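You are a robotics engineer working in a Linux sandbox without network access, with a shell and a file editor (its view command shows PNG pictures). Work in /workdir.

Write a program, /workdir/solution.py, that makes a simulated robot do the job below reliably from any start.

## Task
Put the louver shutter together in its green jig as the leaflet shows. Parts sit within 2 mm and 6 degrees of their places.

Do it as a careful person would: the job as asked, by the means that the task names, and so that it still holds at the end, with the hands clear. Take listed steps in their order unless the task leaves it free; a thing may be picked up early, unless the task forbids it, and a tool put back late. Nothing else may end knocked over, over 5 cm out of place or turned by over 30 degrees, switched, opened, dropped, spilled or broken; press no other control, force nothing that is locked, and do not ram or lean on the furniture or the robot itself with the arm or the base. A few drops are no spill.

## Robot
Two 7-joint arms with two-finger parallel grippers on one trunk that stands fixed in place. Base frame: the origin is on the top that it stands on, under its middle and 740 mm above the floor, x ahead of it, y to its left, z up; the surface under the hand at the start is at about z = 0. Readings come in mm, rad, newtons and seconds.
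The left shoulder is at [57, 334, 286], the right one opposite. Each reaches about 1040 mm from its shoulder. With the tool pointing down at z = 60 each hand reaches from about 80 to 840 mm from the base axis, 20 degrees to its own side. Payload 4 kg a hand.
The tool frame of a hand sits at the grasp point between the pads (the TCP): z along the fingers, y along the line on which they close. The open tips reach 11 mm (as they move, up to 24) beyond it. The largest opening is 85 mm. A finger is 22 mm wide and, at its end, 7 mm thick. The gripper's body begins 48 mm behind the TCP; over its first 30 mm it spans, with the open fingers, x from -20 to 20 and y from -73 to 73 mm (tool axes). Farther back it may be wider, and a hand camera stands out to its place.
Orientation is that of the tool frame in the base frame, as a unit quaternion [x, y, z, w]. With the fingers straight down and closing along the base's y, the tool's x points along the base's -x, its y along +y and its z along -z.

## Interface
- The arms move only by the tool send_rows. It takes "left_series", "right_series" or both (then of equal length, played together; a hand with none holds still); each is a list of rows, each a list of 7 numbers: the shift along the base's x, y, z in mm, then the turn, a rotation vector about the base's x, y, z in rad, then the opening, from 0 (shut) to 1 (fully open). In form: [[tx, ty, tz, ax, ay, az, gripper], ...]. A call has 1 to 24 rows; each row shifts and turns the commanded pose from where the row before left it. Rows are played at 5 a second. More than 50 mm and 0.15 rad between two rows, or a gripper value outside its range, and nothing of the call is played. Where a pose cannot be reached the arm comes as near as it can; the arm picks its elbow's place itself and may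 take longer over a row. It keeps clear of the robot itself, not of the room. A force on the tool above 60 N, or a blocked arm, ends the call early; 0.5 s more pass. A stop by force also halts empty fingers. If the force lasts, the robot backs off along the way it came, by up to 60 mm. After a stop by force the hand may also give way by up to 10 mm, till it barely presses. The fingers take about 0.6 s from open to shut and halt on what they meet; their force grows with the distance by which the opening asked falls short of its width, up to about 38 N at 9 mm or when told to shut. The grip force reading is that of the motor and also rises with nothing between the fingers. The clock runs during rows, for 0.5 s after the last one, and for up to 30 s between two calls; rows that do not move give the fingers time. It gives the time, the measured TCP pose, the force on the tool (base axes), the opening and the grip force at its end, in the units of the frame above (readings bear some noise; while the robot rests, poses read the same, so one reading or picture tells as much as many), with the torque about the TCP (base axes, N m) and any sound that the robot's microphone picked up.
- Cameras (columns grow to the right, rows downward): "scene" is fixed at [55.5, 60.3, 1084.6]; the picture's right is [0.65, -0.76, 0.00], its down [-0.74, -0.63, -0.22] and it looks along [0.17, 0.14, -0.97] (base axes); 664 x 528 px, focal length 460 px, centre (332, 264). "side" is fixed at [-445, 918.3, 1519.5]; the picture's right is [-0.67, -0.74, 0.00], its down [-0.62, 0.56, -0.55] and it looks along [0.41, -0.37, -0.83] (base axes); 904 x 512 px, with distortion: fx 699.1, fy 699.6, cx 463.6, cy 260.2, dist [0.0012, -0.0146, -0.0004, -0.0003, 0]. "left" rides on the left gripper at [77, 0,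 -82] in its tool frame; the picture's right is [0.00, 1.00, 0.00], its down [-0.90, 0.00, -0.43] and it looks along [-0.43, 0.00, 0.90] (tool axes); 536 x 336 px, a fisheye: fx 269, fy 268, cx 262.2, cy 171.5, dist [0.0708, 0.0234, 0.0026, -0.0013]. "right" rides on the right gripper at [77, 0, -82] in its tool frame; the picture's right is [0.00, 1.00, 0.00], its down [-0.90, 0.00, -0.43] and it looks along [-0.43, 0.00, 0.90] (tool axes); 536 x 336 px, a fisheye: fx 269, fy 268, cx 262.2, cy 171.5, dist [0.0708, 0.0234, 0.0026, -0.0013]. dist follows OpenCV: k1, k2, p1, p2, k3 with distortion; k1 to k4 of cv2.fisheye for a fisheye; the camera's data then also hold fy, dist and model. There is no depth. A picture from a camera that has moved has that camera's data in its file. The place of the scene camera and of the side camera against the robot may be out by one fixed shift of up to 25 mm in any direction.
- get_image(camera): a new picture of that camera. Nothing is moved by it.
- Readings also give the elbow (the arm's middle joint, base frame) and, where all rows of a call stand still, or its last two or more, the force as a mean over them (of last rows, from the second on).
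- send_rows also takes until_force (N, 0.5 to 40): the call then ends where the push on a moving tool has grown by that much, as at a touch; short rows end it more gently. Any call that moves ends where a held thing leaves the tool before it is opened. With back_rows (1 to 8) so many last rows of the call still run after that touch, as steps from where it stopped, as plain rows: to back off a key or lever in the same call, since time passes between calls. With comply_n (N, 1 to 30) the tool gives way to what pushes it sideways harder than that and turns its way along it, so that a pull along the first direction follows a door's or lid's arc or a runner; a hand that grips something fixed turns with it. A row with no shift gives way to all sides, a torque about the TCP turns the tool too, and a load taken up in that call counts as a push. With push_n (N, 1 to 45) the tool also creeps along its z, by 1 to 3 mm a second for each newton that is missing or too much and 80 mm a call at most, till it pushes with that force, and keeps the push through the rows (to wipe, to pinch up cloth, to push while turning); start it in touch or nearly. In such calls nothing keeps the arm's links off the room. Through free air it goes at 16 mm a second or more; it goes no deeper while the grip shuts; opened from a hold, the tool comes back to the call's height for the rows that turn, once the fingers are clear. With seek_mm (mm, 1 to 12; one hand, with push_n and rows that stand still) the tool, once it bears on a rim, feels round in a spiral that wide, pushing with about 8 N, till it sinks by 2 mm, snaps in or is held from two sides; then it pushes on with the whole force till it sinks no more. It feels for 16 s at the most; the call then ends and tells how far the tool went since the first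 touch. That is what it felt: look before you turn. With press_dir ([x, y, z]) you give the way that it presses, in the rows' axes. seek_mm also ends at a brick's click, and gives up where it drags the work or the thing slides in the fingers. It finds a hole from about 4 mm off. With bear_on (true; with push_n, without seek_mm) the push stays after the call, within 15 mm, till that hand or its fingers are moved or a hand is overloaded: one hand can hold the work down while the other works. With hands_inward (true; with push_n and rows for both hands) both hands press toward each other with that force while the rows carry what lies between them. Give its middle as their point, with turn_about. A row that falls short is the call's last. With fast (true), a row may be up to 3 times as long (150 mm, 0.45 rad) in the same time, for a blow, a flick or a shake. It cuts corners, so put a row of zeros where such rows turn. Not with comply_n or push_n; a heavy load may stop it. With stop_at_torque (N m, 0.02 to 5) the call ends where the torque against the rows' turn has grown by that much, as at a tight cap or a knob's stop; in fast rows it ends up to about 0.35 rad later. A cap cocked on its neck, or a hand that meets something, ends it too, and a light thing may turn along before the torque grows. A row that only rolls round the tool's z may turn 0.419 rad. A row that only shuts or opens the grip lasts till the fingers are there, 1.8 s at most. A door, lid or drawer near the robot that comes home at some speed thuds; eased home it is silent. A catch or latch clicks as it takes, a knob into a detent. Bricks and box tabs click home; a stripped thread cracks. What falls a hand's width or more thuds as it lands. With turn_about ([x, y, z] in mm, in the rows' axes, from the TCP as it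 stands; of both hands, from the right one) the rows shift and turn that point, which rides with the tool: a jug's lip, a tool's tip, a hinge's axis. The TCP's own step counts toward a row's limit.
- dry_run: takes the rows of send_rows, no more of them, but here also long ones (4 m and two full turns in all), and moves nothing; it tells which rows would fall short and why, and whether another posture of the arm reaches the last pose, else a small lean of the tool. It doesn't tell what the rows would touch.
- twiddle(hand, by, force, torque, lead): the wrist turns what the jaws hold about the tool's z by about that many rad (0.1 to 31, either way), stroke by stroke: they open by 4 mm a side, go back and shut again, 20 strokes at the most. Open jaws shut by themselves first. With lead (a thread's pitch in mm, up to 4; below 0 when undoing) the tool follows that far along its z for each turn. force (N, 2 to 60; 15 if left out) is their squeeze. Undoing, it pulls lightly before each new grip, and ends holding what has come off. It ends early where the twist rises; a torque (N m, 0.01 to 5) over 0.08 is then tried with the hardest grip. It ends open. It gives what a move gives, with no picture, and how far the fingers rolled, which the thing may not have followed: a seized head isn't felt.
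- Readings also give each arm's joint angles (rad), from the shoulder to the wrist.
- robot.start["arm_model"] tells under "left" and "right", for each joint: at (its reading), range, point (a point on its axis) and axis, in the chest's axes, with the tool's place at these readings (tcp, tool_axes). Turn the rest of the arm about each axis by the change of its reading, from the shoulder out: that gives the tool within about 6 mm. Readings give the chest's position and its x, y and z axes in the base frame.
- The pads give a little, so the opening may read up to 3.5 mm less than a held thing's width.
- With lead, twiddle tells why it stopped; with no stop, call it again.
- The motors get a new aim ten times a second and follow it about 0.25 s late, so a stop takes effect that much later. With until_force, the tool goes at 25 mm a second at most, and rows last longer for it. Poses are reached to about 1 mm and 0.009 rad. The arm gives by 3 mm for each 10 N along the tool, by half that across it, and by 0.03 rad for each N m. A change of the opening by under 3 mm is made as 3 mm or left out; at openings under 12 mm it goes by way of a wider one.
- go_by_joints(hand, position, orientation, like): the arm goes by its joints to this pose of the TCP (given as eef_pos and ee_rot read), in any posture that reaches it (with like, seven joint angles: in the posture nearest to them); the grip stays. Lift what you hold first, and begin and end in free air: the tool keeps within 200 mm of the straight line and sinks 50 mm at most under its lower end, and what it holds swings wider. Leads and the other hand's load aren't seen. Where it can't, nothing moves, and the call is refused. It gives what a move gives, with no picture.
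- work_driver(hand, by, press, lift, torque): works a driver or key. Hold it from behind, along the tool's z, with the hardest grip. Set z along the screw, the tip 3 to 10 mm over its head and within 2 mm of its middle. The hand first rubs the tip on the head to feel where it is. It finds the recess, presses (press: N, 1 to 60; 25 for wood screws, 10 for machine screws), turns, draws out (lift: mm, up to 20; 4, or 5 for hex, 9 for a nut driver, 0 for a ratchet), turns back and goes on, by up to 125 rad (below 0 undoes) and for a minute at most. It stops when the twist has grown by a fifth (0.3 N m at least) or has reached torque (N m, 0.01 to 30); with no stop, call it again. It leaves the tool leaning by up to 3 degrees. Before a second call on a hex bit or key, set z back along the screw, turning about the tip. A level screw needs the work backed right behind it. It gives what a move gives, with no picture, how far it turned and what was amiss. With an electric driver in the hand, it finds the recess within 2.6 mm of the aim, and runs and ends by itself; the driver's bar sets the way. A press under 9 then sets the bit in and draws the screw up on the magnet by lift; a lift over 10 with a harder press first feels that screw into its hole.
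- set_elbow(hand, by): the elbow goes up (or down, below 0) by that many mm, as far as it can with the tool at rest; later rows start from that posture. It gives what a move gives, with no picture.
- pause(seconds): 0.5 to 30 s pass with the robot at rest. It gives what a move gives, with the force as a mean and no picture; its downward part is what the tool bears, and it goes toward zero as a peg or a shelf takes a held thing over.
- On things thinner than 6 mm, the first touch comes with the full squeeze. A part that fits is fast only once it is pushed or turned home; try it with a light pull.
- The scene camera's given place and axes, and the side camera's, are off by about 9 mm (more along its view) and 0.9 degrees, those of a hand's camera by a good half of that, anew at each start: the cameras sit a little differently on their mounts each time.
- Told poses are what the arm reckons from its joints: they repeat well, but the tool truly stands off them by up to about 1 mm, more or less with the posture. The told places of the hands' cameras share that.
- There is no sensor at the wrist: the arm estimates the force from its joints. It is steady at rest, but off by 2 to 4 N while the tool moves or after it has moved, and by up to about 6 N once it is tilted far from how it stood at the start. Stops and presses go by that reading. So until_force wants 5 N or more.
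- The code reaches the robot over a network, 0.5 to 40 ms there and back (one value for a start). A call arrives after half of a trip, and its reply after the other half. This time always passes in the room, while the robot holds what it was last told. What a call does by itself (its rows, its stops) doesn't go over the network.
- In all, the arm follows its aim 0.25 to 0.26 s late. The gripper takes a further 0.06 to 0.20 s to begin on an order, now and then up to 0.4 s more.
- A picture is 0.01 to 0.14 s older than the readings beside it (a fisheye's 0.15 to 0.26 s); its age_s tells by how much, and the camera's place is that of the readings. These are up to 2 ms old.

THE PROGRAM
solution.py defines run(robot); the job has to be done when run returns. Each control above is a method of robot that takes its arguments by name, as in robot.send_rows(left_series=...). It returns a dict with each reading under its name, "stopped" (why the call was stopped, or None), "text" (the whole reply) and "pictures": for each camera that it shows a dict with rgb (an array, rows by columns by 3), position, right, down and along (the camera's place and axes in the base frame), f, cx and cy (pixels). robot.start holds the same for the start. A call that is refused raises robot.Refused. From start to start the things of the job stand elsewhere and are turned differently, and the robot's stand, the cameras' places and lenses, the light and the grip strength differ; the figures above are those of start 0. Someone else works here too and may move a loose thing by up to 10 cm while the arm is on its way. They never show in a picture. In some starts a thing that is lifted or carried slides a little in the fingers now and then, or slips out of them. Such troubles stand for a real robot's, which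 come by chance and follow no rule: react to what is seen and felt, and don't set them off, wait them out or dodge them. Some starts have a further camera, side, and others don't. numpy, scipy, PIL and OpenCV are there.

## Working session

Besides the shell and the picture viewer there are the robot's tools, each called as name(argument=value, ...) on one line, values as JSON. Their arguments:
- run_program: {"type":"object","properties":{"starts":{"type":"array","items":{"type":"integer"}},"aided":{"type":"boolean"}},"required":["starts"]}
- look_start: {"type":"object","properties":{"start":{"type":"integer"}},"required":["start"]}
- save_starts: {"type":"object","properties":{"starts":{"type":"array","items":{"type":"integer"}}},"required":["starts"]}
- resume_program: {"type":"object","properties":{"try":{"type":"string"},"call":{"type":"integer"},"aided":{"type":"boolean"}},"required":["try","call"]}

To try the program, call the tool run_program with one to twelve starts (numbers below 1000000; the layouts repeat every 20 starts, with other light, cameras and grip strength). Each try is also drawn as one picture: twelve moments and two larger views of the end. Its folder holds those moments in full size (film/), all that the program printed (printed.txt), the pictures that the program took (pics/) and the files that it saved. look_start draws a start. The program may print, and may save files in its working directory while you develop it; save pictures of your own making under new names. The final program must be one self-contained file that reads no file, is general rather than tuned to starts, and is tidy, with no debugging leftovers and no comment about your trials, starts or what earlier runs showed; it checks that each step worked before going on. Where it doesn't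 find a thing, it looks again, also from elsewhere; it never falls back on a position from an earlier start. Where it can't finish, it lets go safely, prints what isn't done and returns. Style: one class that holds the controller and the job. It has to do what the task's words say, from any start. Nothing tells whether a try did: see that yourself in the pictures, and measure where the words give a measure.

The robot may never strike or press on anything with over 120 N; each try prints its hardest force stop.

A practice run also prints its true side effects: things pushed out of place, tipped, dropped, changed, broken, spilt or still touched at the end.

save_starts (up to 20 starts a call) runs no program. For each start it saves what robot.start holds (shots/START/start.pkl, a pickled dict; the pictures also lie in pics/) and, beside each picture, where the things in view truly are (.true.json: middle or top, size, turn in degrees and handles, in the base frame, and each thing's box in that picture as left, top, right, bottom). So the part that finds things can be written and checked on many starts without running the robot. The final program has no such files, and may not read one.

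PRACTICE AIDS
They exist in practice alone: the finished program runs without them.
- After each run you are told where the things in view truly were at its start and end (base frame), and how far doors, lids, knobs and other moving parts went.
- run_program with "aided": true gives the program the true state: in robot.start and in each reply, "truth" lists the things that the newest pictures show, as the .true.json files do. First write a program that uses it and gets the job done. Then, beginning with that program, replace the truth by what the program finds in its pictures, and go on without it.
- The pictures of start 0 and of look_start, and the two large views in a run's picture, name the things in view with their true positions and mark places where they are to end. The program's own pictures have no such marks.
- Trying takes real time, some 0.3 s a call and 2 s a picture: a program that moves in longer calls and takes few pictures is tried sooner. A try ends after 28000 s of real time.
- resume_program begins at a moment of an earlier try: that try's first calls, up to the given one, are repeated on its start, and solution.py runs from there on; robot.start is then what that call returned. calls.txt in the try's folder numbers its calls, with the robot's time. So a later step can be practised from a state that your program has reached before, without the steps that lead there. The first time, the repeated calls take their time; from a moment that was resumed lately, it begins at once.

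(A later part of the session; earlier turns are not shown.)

run_program(starts=[200,201,202,203,204,205,206,207,208,209,210,211])

```text
start 200: the program ran to its end; ended at 1114 s after 717 calls; force stops 0; side effects: none; picture: runs/050_start200/film.png
truly, at the start (base frame, mm): hinge stile middle [205.0, 453.0, 14.0], turned 174.0 degrees; plain stile middle [284.0, 532.0, 14.0], turned 177.0 degrees; shutter rail middle [339.0, -200.0, 14.0], turned 176.0 degrees; cover strip middle [277.0, 590.0, 5.0], turned 0.0 degrees; shutter rail middle [520.0, -81.0, 14.0], turned -79.0 degrees; cover strip middle [319.0, 653.0, 5.0], turned 0.0 degrees; corner peg middle [336.0, -14.0, 19.0], turned 83.0 degrees; corner peg middle [262.0, 12.0, 19.0], turned 154.0 degrees; corner peg middle [366.0, -59.0, 19.0], turned 104.0 degrees; corner peg middle [349.0, 18.0, 19.0], turned -73.0 degrees; louver slat middle [202.0, -26.0, 22.0], turned -90.0 degrees; louver slat middle [202.0, -54.0, 22.0], turned -90.0 degrees; louver slat middle [202.0, -82.0, 22.0], turned -90.0 degrees; louver slat middle [202.0, -110.0, 22.0], turned -90.0 degrees; louver slat middle [202.0, -138.0, 22.0], turned -90.0 degrees; louver slat middle [202.0, -166.0, 22.0], turned -90.0 degrees
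truly, at the end (base frame, mm): hinge stile middle [156.0, 220.0, 26.0], turned -90.0 degrees; plain stile middle [315.0, 220.0, 26.0], turned -90.0 degrees; shutter rail middle [238.0, 90.0, 26.0], turned -90.0 degrees; cover strip middle [315.0, 220.0, 45.0], turned -90.0 degrees; shutter rail middle [236.0, 350.0, 26.0], turned 90.0 degrees; cover strip middle [160.0, 220.0, 45.0], turned -90.0 degrees; corner peg middle [315.0, 350.0, 34.0], turned 147.0 degrees; corner peg middle [159.0, 350.0, 34.0], turned 34.0 degrees; corner peg middle [315.0, 90.0, 34.0], turned 122.0 degrees; corner peg middle [159.0, 90.0, 34.0], turned -60.0 degrees; louver slat middle [238.0, 306.0, 28.0], turned -90.0 degrees; louver slat middle [237.0, 277.0, 28.0], turned -90.0 degrees; louver slat middle [238.0, 248.0, 28.0], turned -90.0 degrees; louver slat middle [238.0, 219.0, 28.0], turned -90.0 degrees; louver slat middle [237.0, 190.0, 28.0], turned -90.0 degrees; louver slat middle [238.0, 161.0, 28.0], turned -90.0 degrees
slat 7: the slat did not come up: stopped in row 3 (left hand): the held thing left the tool; the commanded pose is now the measured one
cover 1: the cover was moved as the hand came down
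The shutter is together.

start 201: the program ran to its end; ended at 1067 s after 719 calls; force stops 0; side effects: none; picture: runs/050_start201/film.png
truly, at the start (base frame, mm): hinge stile middle [379.0, 398.0, 14.0], turned -178.0 degrees; plain stile middle [486.0, 472.0, 14.0], turned -4.0 degrees; shutter rail middle [419.0, -162.0, 14.0], turned 4.0 degrees; cover strip middle [393.0, 536.0, 5.0], turned 1.0 degrees; shutter rail middle [554.0, -214.0, 14.0], turned 139.0 degrees; cover strip middle [295.0, 620.0, 5.0], turned 168.0 degrees; corner peg middle [430.0, -40.0, 19.0], turned -44.0 degrees; corner peg middle [111.0, -21.0, 19.0], turned 143.0 degrees; corner peg middle [355.0, -31.0, 19.0], turned -152.0 degrees; corner peg middle [315.0, -16.0, 19.0], turned 136.0 degrees; louver slat middle [302.0, -76.0, 22.0], turned -90.0 degrees; louver slat middle [302.0, -104.0, 22.0], turned -90.0 degrees; louver slat middle [302.0, -132.0, 22.0], turned -90.0 degrees; louver slat middle [302.0, -160.0, 22.0], turned -90.0 degrees; louver slat middle [302.0, -188.0, 22.0], turned -90.0 degrees; louver slat middle [302.0, -216.0, 22.0], turned -90.0 degrees
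truly, at the end (base frame, mm): hinge stile middle [256.0, 170.0, 26.0], turned -90.0 degrees; plain stile middle [415.0, 170.0, 26.0], turned -90.0 degrees; shutter rail middle [337.0, 300.0, 26.0], turned -90.0 degrees; cover strip middle [416.0, 169.0, 45.0], turned -89.0 degrees; shutter rail middle [338.0, 40.0, 26.0], turned 90.0 degrees; cover strip middle [259.0, 170.0, 45.0], turned 90.0 degrees; corner peg middle [415.0, 300.0, 34.0], turned 12.0 degrees; corner peg middle [416.0, 40.0, 34.0], turned 146.0 degrees; corner peg middle [259.0, 40.0, 34.0], turned -81.0 degrees; louver slat middle [338.0, 82.0, 28.0], turned -90.0 degrees; louver slat middle [337.0, 256.0, 28.0], turned -90.0 degrees; louver slat middle [338.0, 227.0, 28.0], turned -90.0 degrees; louver slat middle [338.0, 198.0, 28.0], turned -90.0 degrees; louver slat middle [338.0, 169.0, 28.0], turned -90.0 degrees; louver slat middle [337.0, 140.0, 28.0], turned -90.0 degrees; louver slat middle [338.0, 111.0, 28.0], turned -90.0 degrees
rail 1: the rail did not come up: stopped in row 4 (left hand): the held thing left the tool; the commanded pose is now the measured one
slat 7: no slat is to be seen
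The shutter is together.

start 202: the program ran to its end; ended at 944 s after 642 calls; force stops 0; side effects: none; picture: runs/050_start202/film.png
truly, at the start (base frame, mm): hinge stile middle [336.0, 248.0, 14.0], turned -173.0 degrees; plain stile middle [392.0, 334.0, 14.0], turned 179.0 degrees; shutter rail middle [425.0, -278.0, 14.0], turned -3.0 degrees; cover strip middle [333.0, 390.0, 5.0], turned 1.0 degrees; shutter rail middle [544.0, -366.0, 14.0], turned -153.0 degrees; cover strip middle [324.0, 499.0, 5.0], turned -173.0 degrees; corner peg middle [489.0, -180.0, 19.0], turned 100.0 degrees; corner peg middle [210.0, -32.0, 19.0], turned -62.0 degrees; corner peg middle [482.0, -95.0, 19.0], turned -34.0 degrees; corner peg middle [465.0, 94.0, 19.0], turned -44.0 degrees; louver slat middle [302.0, -226.0, 22.0], turned -90.0 degrees; louver slat middle [302.0, -254.0, 22.0], turned -90.0 degrees; louver slat middle [302.0, -282.0, 22.0], turned -90.0 degrees; louver slat middle [302.0, -310.0, 22.0], turned -90.0 degrees; louver slat middle [302.0, -338.0, 22.0], turned -90.0 degrees; louver slat middle [302.0, -366.0, 22.0], turned -90.0 degrees
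truly, at the end (base frame, mm): hinge stile middle [256.0, 20.0, 26.0], turned -90.0 degrees; plain stile middle [415.0, 20.0, 26.0], turned -90.0 degrees; shutter rail middle [338.0, 150.0, 26.0], turned -90.0 degrees; cover strip middle [415.0, 19.0, 45.0], turned -90.0 degrees; shutter rail middle [337.0, -110.0, 26.0], turned -90.0 degrees; cover strip middle [260.0, 20.0, 45.0], turned 90.0 degrees; corner peg middle [415.0, -110.0, 34.0], turned 169.0 degrees; corner peg middle [259.0, 150.0, 34.0], turned -56.0 degrees; corner peg middle [259.0, -110.0, 34.0], turned -80.0 degrees; corner peg middle [415.0, 150.0, 34.0], turned 11.0 degrees; louver slat middle [336.0, 106.0, 28.0], turned -90.0 degrees; louver slat middle [337.0, 77.0, 28.0], turned -90.0 degrees; louver slat middle [338.0, 48.0, 28.0], turned -90.0 degrees; louver slat middle [337.0, 19.0, 28.0], turned -90.0 degrees; louver slat middle [337.0, -10.0, 28.0], turned -90.0 degrees; louver slat middle [337.0, -39.0, 28.0], turned -90.0 degrees
plain stile: the left hand did not get through: stopped in row 6 (left hand): the held thing left the tool; the commanded pose is now the measured one
The shutter is together.

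start 203: the program ran to its end; ended at 1011 s after 685 calls; force stops 0; side effects: none; picture: runs/050_start203/film.png
truly, at the start (base frame, mm): hinge stile middle [335.0, 257.0, 14.0], turned -177.0 degrees; plain stile middle [306.0, 343.0, 14.0], turned 178.0 degrees; shutter rail middle [445.0, -295.0, 14.0], turned 1.0 degrees; cover strip middle [308.0, 415.0, 5.0], turned 1.0 degrees; shutter rail middle [515.0, -327.0, 14.0], turned -3.0 degrees; cover strip middle [330.0, 515.0, 5.0], turned 12.0 degrees; corner peg middle [515.0, 141.0, 19.0], turned -10.0 degrees; corner peg middle [654.0, -231.0, 19.0], turned -62.0 degrees; corner peg middle [507.0, -185.0, 19.0], turned 98.0 degrees; corner peg middle [395.0, -353.0, 19.0], turned 39.0 degrees; louver slat middle [302.0, -226.0, 22.0], turned -90.0 degrees; louver slat middle [302.0, -254.0, 22.0], turned -90.0 degrees; louver slat middle [302.0, -282.0, 22.0], turned -90.0 degrees; louver slat middle [302.0, -310.0, 22.0], turned -90.0 degrees; louver slat middle [302.0, -338.0, 22.0], turned -90.0 degrees; louver slat middle [302.0, -366.0, 22.0], turned -90.0 degrees
truly, at the end (base frame, mm): hinge stile middle [256.0, 20.0, 26.0], turned -90.0 degrees; plain stile middle [415.0, 20.0, 26.0], turned -90.0 degrees; shutter rail middle [337.0, 150.0, 26.0], turned -90.0 degrees; cover strip middle [415.0, 20.0, 45.0], turned -90.0 degrees; shutter rail middle [337.0, -110.0, 26.0], turned -90.0 degrees; cover strip middle [259.0, 21.0, 45.0], turned -90.0 degrees; corner peg middle [259.0, 150.0, 34.0], turned 34.0 degrees; corner peg middle [415.0, 150.0, 34.0], turned 169.0 degrees; corner peg middle [259.0, -110.0, 34.0], turned 57.0 degrees; corner peg middle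 [416.0, -110.0, 34.0], turned 57.0 degrees; louver slat middle [338.0, 106.0, 28.0], turned -90.0 degrees; louver slat middle [338.0, 77.0, 28.0], turned -90.0 degrees; louver slat middle [336.0, 48.0, 28.0], turned -90.0 degrees; louver slat middle [337.0, 19.0, 28.0], turned -90.0 degrees; louver slat middle [338.0, -10.0, 28.0], turned -90.0 degrees; louver slat middle [338.0, -39.0, 28.0], turned -90.0 degrees
The shutter is together.

start 204: the program ran to its end; ended at 1020 s after 671 calls; force stops 0; side effects: none; picture: runs/050_start204/film.png
truly, at the start (base frame, mm): hinge stile middle [301.0, 343.0, 14.0], turned 175.0 degrees; plain stile middle [330.0, 412.0, 14.0], turned -179.0 degrees; shutter rail middle [370.0, -267.0, 14.0], turned -4.0 degrees; cover strip middle [268.0, 518.0, 5.0], turned -3.0 degrees; shutter rail middle [515.0, -272.0, 14.0], turned -177.0 degrees; cover strip middle [316.0, 591.0, 5.0], turned -2.0 degrees; corner peg middle [193.0, -77.0, 19.0], turned -52.0 degrees; corner peg middle [430.0, 165.0, 5.0], turned -90.0 degrees; corner peg middle [507.0, -129.0, 19.0], turned 65.0 degrees; corner peg middle [426.0, -87.0, 19.0], turned -100.0 degrees; louver slat middle [252.0, -126.0, 22.0], turned -90.0 degrees; louver slat middle [252.0, -154.0, 22.0], turned -90.0 degrees; louver slat middle [252.0, -182.0, 22.0], turned -90.0 degrees; louver slat middle [252.0, -210.0, 22.0], turned -90.0 degrees; louver slat middle [252.0, -238.0, 22.0], turned -90.0 degrees; louver slat middle [252.0, -266.0, 22.0], turned -90.0 degrees
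truly, at the end (base frame, mm): hinge stile middle [206.0, 120.0, 26.0], turned -90.0 degrees; plain stile middle [365.0, 120.0, 26.0], turned -90.0 degrees; shutter rail middle [287.0, 250.0, 26.0], turned -90.0 degrees; cover strip middle [365.0, 120.0, 45.0], turned -90.0 degrees; shutter rail middle [288.0, -10.0, 26.0], turned 90.0 degrees; cover strip middle [209.0, 120.0, 45.0], turned -90.0 degrees; corner peg middle [209.0, 250.0, 34.0], turned -146.0 degrees; corner peg middle [365.0, -10.0, 34.0], turned -141.0 degrees; corner peg middle [365.0, 250.0, 34.0], turned 79.0 degrees; corner peg middle [209.0, -11.0, 34.0], turned -58.0 degrees; louver slat middle [287.0, 206.0, 28.0], turned -90.0 degrees; louver slat middle [287.0, 177.0, 28.0], turned -90.0 degrees; louver slat middle [287.0, 148.0, 28.0], turned -90.0 degrees; louver slat middle [288.0, 119.0, 28.0], turned -90.0 degrees; louver slat middle [287.0, 90.0, 28.0], turned -90.0 degrees; louver slat middle [288.0, 61.0, 28.0], turned -90.0 degrees
slat 4: the slat did not come up: stopped in row 3 (left hand): the held thing left the tool; the commanded pose is now the measured one
The shutter is together.

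start 205: the program ran to its end; ended at 960 s after 653 calls; force stops 0; side effects: none; picture: runs/050_start205/film.png
truly, at the start (base frame, mm): hinge stile middle [325.0, 350.0, 14.0], turned 174.0 degrees; plain stile middle [343.0, 426.0, 14.0], turned 177.0 degrees; shutter rail middle [277.0, -367.0, 14.0], turned -101.0 degrees; cover strip middle [348.0, 532.0, 5.0], turned -16.0 degrees; shutter rail middle [580.0, -274.0, 14.0], turned -158.0 degrees; cover strip middle [295.0, 646.0, 5.0], turned -175.0 degrees; corner peg middle [459.0, -106.0, 19.0], turned 66.0 degrees; corner peg middle [298.0, -95.0, 19.0], turned 28.0 degrees; corner peg middle [414.0, 16.0, 19.0], turned 29.0 degrees; corner peg middle [464.0, 246.0, 19.0], turned -88.0 degrees; louver slat middle [252.0, -126.0, 22.0], turned -90.0 degrees; louver slat middle [252.0, -154.0, 22.0], turned -90.0 degrees; louver slat middle [252.0, -182.0, 22.0], turned -90.0 degrees; louver slat middle [252.0, -210.0, 22.0], turned -90.0 degrees; louver slat middle [252.0, -238.0, 22.0], turned -90.0 degrees; louver slat middle [252.0, -266.0, 22.0], turned -90.0 degrees
truly, at the end (base frame, mm): hinge stile middle [206.0, 120.0, 26.0], turned -90.0 degrees; plain stile middle [365.0, 120.0, 26.0], turned -90.0 degrees; shutter rail middle [287.0, -10.0, 26.0], turned -90.0 degrees; cover strip middle [365.0, 120.0, 45.0], turned -90.0 degrees; shutter rail middle [288.0, 250.0, 26.0], turned -90.0 degrees; cover strip middle [209.0, 120.0, 45.0], turned 90.0 degrees; corner peg middle [365.0, -10.0, 34.0], turned 56.0 degrees; corner peg middle [209.0, -11.0, 34.0], turned 79.0 degrees; corner peg middle [209.0, 250.0, 34.0], turned 79.0 degrees; corner peg middle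 [365.0, 249.0, 34.0], turned -11.0 degrees; louver slat middle [287.0, 206.0, 28.0], turned -90.0 degrees; louver slat middle [287.0, 177.0, 28.0], turned -90.0 degrees; louver slat middle [288.0, 148.0, 28.0], turned -90.0 degrees; louver slat middle [288.0, 119.0, 28.0], turned -90.0 degrees; louver slat middle [287.0, 90.0, 28.0], turned -90.0 degrees; louver slat middle [288.0, 61.0, 28.0], turned -90.0 degrees
The shutter is together.

start 206: the program ran to its end; ended at 892 s after 611 calls; force stops 0; side effects: none; picture: runs/050_start206/film.png
truly, at the start (base frame, mm): hinge stile middle [339.0, 154.0, 14.0], turned -180.0 degrees; plain stile middle [303.0, 237.0, 14.0], turned 179.0 degrees; shutter rail middle [423.0, -413.0, 14.0], turned 1.0 degrees; cover strip middle [271.0, 446.0, 5.0], turned -169.0 degrees; shutter rail middle [501.0, -398.0, 14.0], turned 4.0 degrees; cover strip middle [558.0, 330.0, 5.0], turned -10.0 degrees; corner peg middle [512.0, -50.0, 19.0], turned -48.0 degrees; corner peg middle [484.0, 39.0, 19.0], turned 82.0 degrees; corner peg middle [392.0, -287.0, 19.0], turned 70.0 degrees; corner peg middle [530.0, 40.0, 19.0], turned -82.0 degrees; louver slat middle [302.0, -326.0, 22.0], turned -90.0 degrees; louver slat middle [302.0, -354.0, 22.0], turned -90.0 degrees; louver slat middle [302.0, -382.0, 22.0], turned -90.0 degrees; louver slat middle [302.0, -410.0, 22.0], turned -90.0 degrees; louver slat middle [302.0, -438.0, 22.0], turned -90.0 degrees; louver slat middle [302.0, -466.0, 22.0], turned -90.0 degrees
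truly, at the end (base frame, mm): hinge stile middle [256.0, -79.0, 26.0], turned -90.0 degrees; plain stile middle [416.0, -80.0, 26.0], turned -90.0 degrees; shutter rail middle [336.0, 50.0, 26.0], turned 90.0 degrees; cover strip middle [259.0, -79.0, 45.0], turned 91.0 degrees; shutter rail middle [338.0, -210.0, 26.0], turned 90.0 degrees; cover strip middle [416.0, -80.0, 45.0], turned -89.0 degrees; corner peg middle [416.0, -210.0, 34.0], turned -79.0 degrees; corner peg middle [258.0, 51.0, 34.0], turned 169.0 degrees; corner peg middle [260.0, -210.0, 34.0], turned 79.0 degrees; corner peg middle [415.0, 50.0, 34.0], turned -11.0 degrees; louver slat middle [338.0, 7.0, 28.0], turned -90.0 degrees; louver slat middle [337.0, -22.0, 28.0], turned -90.0 degrees; louver slat middle [338.0, -51.0, 28.0], turned -90.0 degrees; louver slat middle [338.0, -80.0, 28.0], turned -90.0 degrees; louver slat middle [338.0, -109.0, 28.0], turned -90.0 degrees; louver slat middle [338.0, -138.0, 28.0], turned -90.0 degrees
The shutter is together.

start 207: the program ran to its end; ended at 1172 s after 765 calls; force stops 0; side effects: none; picture: runs/050_start207/film.png
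truly, at the start (base frame, mm): hinge stile middle [240.0, 230.0, 14.0], turned -169.0 degrees; plain stile middle [338.0, 316.0, 14.0], turned 180.0 degrees; shutter rail middle [432.0, -308.0, 14.0], turned 1.0 degrees; cover strip middle [470.0, 389.0, 5.0], turned 6.0 degrees; shutter rail middle [503.0, -351.0, 14.0], turned -1.0 degrees; cover strip middle [439.0, 493.0, 5.0], turned 10.0 degrees; corner peg middle [469.0, 29.0, 19.0], turned -77.0 degrees; corner peg middle [518.0, 109.0, 19.0], turned -77.0 degrees; corner peg middle [453.0, -184.0, 19.0], turned 112.0 degrees; corner peg middle [630.0, -310.0, 19.0], turned 146.0 degrees; louver slat middle [302.0, -226.0, 22.0], turned -90.0 degrees; louver slat middle [302.0, -254.0, 22.0], turned -90.0 degrees; louver slat middle [302.0, -282.0, 22.0], turned -90.0 degrees; louver slat middle [302.0, -310.0, 22.0], turned -90.0 degrees; louver slat middle [302.0, -338.0, 22.0], turned -90.0 degrees; louver slat middle [302.0, -366.0, 22.0], turned -90.0 degrees
truly, at the end (base frame, mm): hinge stile middle [256.0, 21.0, 26.0], turned -90.0 degrees; plain stile middle [415.0, 21.0, 26.0], turned -90.0 degrees; shutter rail middle [336.0, 151.0, 26.0], turned -90.0 degrees; cover strip middle [415.0, 21.0, 45.0], turned -90.0 degrees; shutter rail middle [337.0, -110.0, 26.0], turned 90.0 degrees; cover strip middle [259.0, 21.0, 45.0], turned -89.0 degrees; corner peg middle [258.0, 151.0, 34.0], turned -34.0 degrees; corner peg middle [415.0, 151.0, 34.0], turned -124.0 degrees; corner peg middle [259.0, -110.0, 34.0], turned 170.0 degrees; corner peg middle [415.0, -110.0, 34.0], turned 147.0 degrees; louver slat middle [337.0, 107.0, 28.0], turned -90.0 degrees; louver slat middle [337.0, 78.0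, 28.0], turned -90.0 degrees; louver slat middle [338.0, 49.0, 28.0], turned -90.0 degrees; louver slat middle [337.0, 20.0, 28.0], turned -90.0 degrees; louver slat middle [336.0, -9.0, 28.0], turned -90.0 degrees; louver slat middle [338.0, -38.0, 28.0], turned -90.0 degrees
plain stile: the plain stile did not come up: stopped in row 4 (left hand): the held thing left the tool; the commanded pose is now the measured one
slat 1: the slat did not come up: stopped in row 3 (right hand): the held thing left the tool; the commanded pose is now the measured one
slat 3: it does not go in
The shutter is together.

start 208: the program ran to its end; ended at 972 s after 655 calls; force stops 0; side effects: none; picture: runs/050_start208/film.png
truly, at the start (base frame, mm): hinge stile middle [362.0, 149.0, 14.0], turned -173.0 degrees; plain stile middle [268.0, 232.0, 14.0], turned 179.0 degrees; shutter rail middle [415.0, -384.0, 14.0], turned -5.0 degrees; cover strip middle [377.0, 290.0, 5.0], turned 0.0 degrees; shutter rail middle [560.0, -411.0, 14.0], turned 169.0 degrees; cover strip middle [301.0, 385.0, 5.0], turned 172.0 degrees; corner peg middle [482.0, 214.0, 19.0], turned -24.0 degrees; corner peg middle [462.0, -91.0, 19.0], turned -33.0 degrees; corner peg middle [210.0, -229.0, 19.0], turned 158.0 degrees; corner peg middle [465.0, -135.0, 19.0], turned -6.0 degrees; louver slat middle [302.0, -326.0, 22.0], turned -90.0 degrees; louver slat middle [302.0, -354.0, 22.0], turned -90.0 degrees; louver slat middle [302.0, -382.0, 22.0], turned -90.0 degrees; louver slat middle [302.0, -410.0, 22.0], turned -90.0 degrees; louver slat middle [302.0, -438.0, 22.0], turned -90.0 degrees; louver slat middle [302.0, -466.0, 22.0], turned -90.0 degrees
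truly, at the end (base frame, mm): hinge stile middle [256.0, -80.0, 26.0], turned -90.0 degrees; plain stile middle [416.0, -80.0, 26.0], turned -90.0 degrees; shutter rail middle [338.0, 50.0, 26.0], turned 90.0 degrees; cover strip middle [415.0, -81.0, 45.0], turned -90.0 degrees; shutter rail middle [338.0, -211.0, 26.0], turned 90.0 degrees; cover strip middle [259.0, -80.0, 45.0], turned 90.0 degrees; corner peg middle [415.0, 50.0, 34.0], turned -56.0 degrees; corner peg middle [259.0, 50.0, 34.0], turned 57.0 degrees; corner peg middle [259.0, -210.0, 34.0], turned 57.0 degrees; corner peg middle [415.0, -210.0, 34.0], turned -78.0 degrees; louver slat middle [338.0, 7.0, 28.0], turned -90.0 degrees; louver slat middle [337.0, -22.0, 28.0], turned -90.0 degrees; louver slat middle [338.0, -51.0, 28.0], turned -90.0 degrees; louver slat middle [338.0, -80.0, 28.0], turned -90.0 degrees; louver slat middle [337.0, -109.0, 28.0], turned -90.0 degrees; louver slat middle [338.0, -138.0, 28.0], turned -90.0 degrees
plain stile: the right hand did not get through: stopped in row 4 (right hand): the held thing left the tool; the commanded pose is now the measured one
The shutter is together.

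start 209: the program ran to its end; ended at 941 s after 638 calls; force stops 0; side effects: none; picture: runs/050_start209/film.png
truly, at the start (base frame, mm): hinge stile middle [338.0, 385.0, 14.0], turned -178.0 degrees; plain stile middle [366.0, 469.0, 14.0], turned 175.0 degrees; shutter rail middle [430.0, -127.0, 14.0], turned 5.0 degrees; cover strip middle [308.0, 572.0, 5.0], turned 3.0 degrees; shutter rail middle [514.0, -182.0, 14.0], turned 1.0 degrees; cover strip middle [456.0, 641.0, 5.0], turned 5.0 degrees; corner peg middle [512.0, -34.0, 19.0], turned 132.0 degrees; corner peg middle [653.0, -71.0, 19.0], turned -27.0 degrees; corner peg middle [566.0, -178.0, 19.0], turned -16.0 degrees; corner peg middle [195.0, 26.0, 19.0], turned -59.0 degrees; louver slat middle [302.0, -76.0, 22.0], turned -90.0 degrees; louver slat middle [302.0, -104.0, 22.0], turned -90.0 degrees; louver slat middle [302.0, -132.0, 22.0], turned -90.0 degrees; louver slat middle [302.0, -160.0, 22.0], turned -90.0 degrees; louver slat middle [302.0, -188.0, 22.0], turned -90.0 degrees; louver slat middle [302.0, -216.0, 22.0], turned -90.0 degrees
truly, at the end (base frame, mm): hinge stile middle [256.0, 170.0, 26.0], turned -90.0 degrees; plain stile middle [415.0, 170.0, 26.0], turned -90.0 degrees; shutter rail middle [338.0, 300.0, 26.0], turned 90.0 degrees; cover strip middle [415.0, 169.0, 45.0], turned -90.0 degrees; shutter rail middle [338.0, 40.0, 26.0], turned -90.0 degrees; cover strip middle [259.0, 170.0, 45.0], turned -90.0 degrees; corner peg middle [259.0, 40.0, 34.0], turned 146.0 degrees; corner peg middle [415.0, 40.0, 34.0], turned 34.0 degrees; corner peg middle [259.0, 300.0, 34.0], turned 169.0 degrees; louver slat middle [337.0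, 256.0, 28.0], turned -90.0 degrees; louver slat middle [338.0, 227.0, 28.0], turned -90.0 degrees; louver slat middle [337.0, 198.0, 28.0], turned -90.0 degrees; louver slat middle [337.0, 169.0, 28.0], turned -90.0 degrees; louver slat middle [338.0, 140.0, 28.0], turned -90.0 degrees; louver slat middle [338.0, 111.0, 28.0], turned -90.0 degrees; louver slat middle [338.0, 82.0, 28.0], turned -90.0 degrees
The shutter is together.

start 210: the program ran to its end; ended at 1006 s after 671 calls; force stops 0; side effects: none; picture: runs/050_start210/film.png
truly, at the start (base frame, mm): hinge stile middle [377.0, 255.0, 14.0], turned 180.0 degrees; plain stile middle [404.0, 327.0, 14.0], turned -176.0 degrees; shutter rail middle [413.0, -325.0, 14.0], turned 5.0 degrees; cover strip middle [377.0, 390.0, 5.0], turned 0.0 degrees; shutter rail middle [616.0, -295.0, 14.0], turned 47.0 degrees; cover strip middle [267.0, 510.0, 5.0], turned -10.0 degrees; corner peg middle [344.0, 200.0, 19.0], turned 132.0 degrees; corner peg middle [489.0, 76.0, 19.0], turned -100.0 degrees; corner peg middle [483.0, 103.0, 5.0], turned -91.0 degrees; corner peg middle [511.0, 122.0, 19.0], turned -14.0 degrees; louver slat middle [302.0, -226.0, 22.0], turned -90.0 degrees; louver slat middle [302.0, -254.0, 22.0], turned -90.0 degrees; louver slat middle [302.0, -282.0, 22.0], turned -90.0 degrees; louver slat middle [302.0, -310.0, 22.0], turned -90.0 degrees; louver slat middle [302.0, -338.0, 22.0], turned -90.0 degrees; louver slat middle [302.0, -366.0, 22.0], turned -90.0 degrees
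truly, at the end (base frame, mm): hinge stile middle [256.0, 20.0, 26.0], turned -90.0 degrees; plain stile middle [415.0, 20.0, 26.0], turned -90.0 degrees; shutter rail middle [338.0, 150.0, 26.0], turned 90.0 degrees; cover strip middle [415.0, 19.0, 45.0], turned -90.0 degrees; shutter rail middle [337.0, -110.0, 26.0], turned -90.0 degrees; cover strip middle [259.0, 20.0, 45.0], turned -90.0 degrees; corner peg middle [259.0, -110.0, 34.0], turned -101.0 degrees; corner peg middle [415.0, -110.0, 34.0], turned -79.0 degrees; corner peg middle [415.0, 150.0, 34.0], turned 13.0 degrees; louver slat middle [337.0, 107.0, 28.0], turned -90.0 degrees; louver slat middle [338.0, 78.0, 28.0], turned -90.0 degrees; louver slat middle [338.0, 49.0, 28.0], turned -90.0 degrees; louver slat middle [338.0, 20.0, 28.0], turned -90.0 degrees; louver slat middle [337.0, -9.0, 28.0], turned -90.0 degrees; louver slat middle [338.0, -38.0, 28.0], turned -90.0 degrees; louver slat middle [338.0, -67.0, 28.0], turned -90.0 degrees
cover 1: the left hand did not get through: stopped in row 5 (left hand): the held thing left the tool; the commanded pose is now the measured one
The shutter is together.

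start 211: the program ran to its end; ended at 937 s after 642 calls; force stops 0; side effects: none; picture: runs/050_start211/film.png
truly, at the start (base frame, mm): hinge stile middle [247.0, 180.0, 14.0], turned -178.0 degrees; plain stile middle [258.0, 258.0, 14.0], turned -172.0 degrees; shutter rail middle [378.0, -437.0, 14.0], turned 167.0 degrees; cover strip middle [270.0, 338.0, 5.0], turned -179.0 degrees; shutter rail middle [561.0, -377.0, 14.0], turned 41.0 degrees; cover strip middle [372.0, 432.0, 5.0], turned -11.0 degrees; corner peg middle [452.0, -35.0, 19.0], turned 84.0 degrees; corner peg middle [418.0, 27.0, 19.0], turned -56.0 degrees; corner peg middle [446.0, 25.0, 19.0], turned -161.0 degrees; corner peg middle [93.0, -75.0, 19.0], turned -176.0 degrees; louver slat middle [252.0, -276.0, 22.0], turned -90.0 degrees; louver slat middle [252.0, -304.0, 22.0], turned -90.0 degrees; louver slat middle [252.0, -332.0, 22.0], turned -90.0 degrees; louver slat middle [252.0, -360.0, 22.0], turned -90.0 degrees; louver slat middle [252.0, -388.0, 22.0], turned -90.0 degrees; louver slat middle [252.0, -416.0, 22.0], turned -90.0 degrees
truly, at the end (base frame, mm): hinge stile middle [206.0, -30.0, 26.0], turned -90.0 degrees; plain stile middle [365.0, -30.0, 26.0], turned -90.0 degrees; shutter rail middle [287.0, -160.0, 26.0], turned -90.0 degrees; cover strip middle [365.0, -30.0, 45.0], turned 90.0 degrees; shutter rail middle [288.0, 100.0, 26.0], turned 90.0 degrees; cover strip middle [209.0, -30.0, 45.0], turned -90.0 degrees; corner peg middle [209.0, -161.0, 34.0], turned 57.0 degrees; corner peg middle [365.0, 100.0, 34.0], turned -11.0 degrees; corner peg middle [365.0, -161.0, 34.0], turned 166.0 degrees; corner peg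 middle [209.0, 100.0, 34.0], turned -124.0 degrees; louver slat middle [287.0, 56.0, 28.0], turned -90.0 degrees; louver slat middle [286.0, 27.0, 28.0], turned -90.0 degrees; louver slat middle [288.0, -2.0, 28.0], turned -90.0 degrees; louver slat middle [288.0, -31.0, 28.0], turned -90.0 degrees; louver slat middle [288.0, -60.0, 28.0], turned -90.0 degrees; louver slat middle [288.0, -89.0, 28.0], turned -90.0 degrees
The shutter is together.
```

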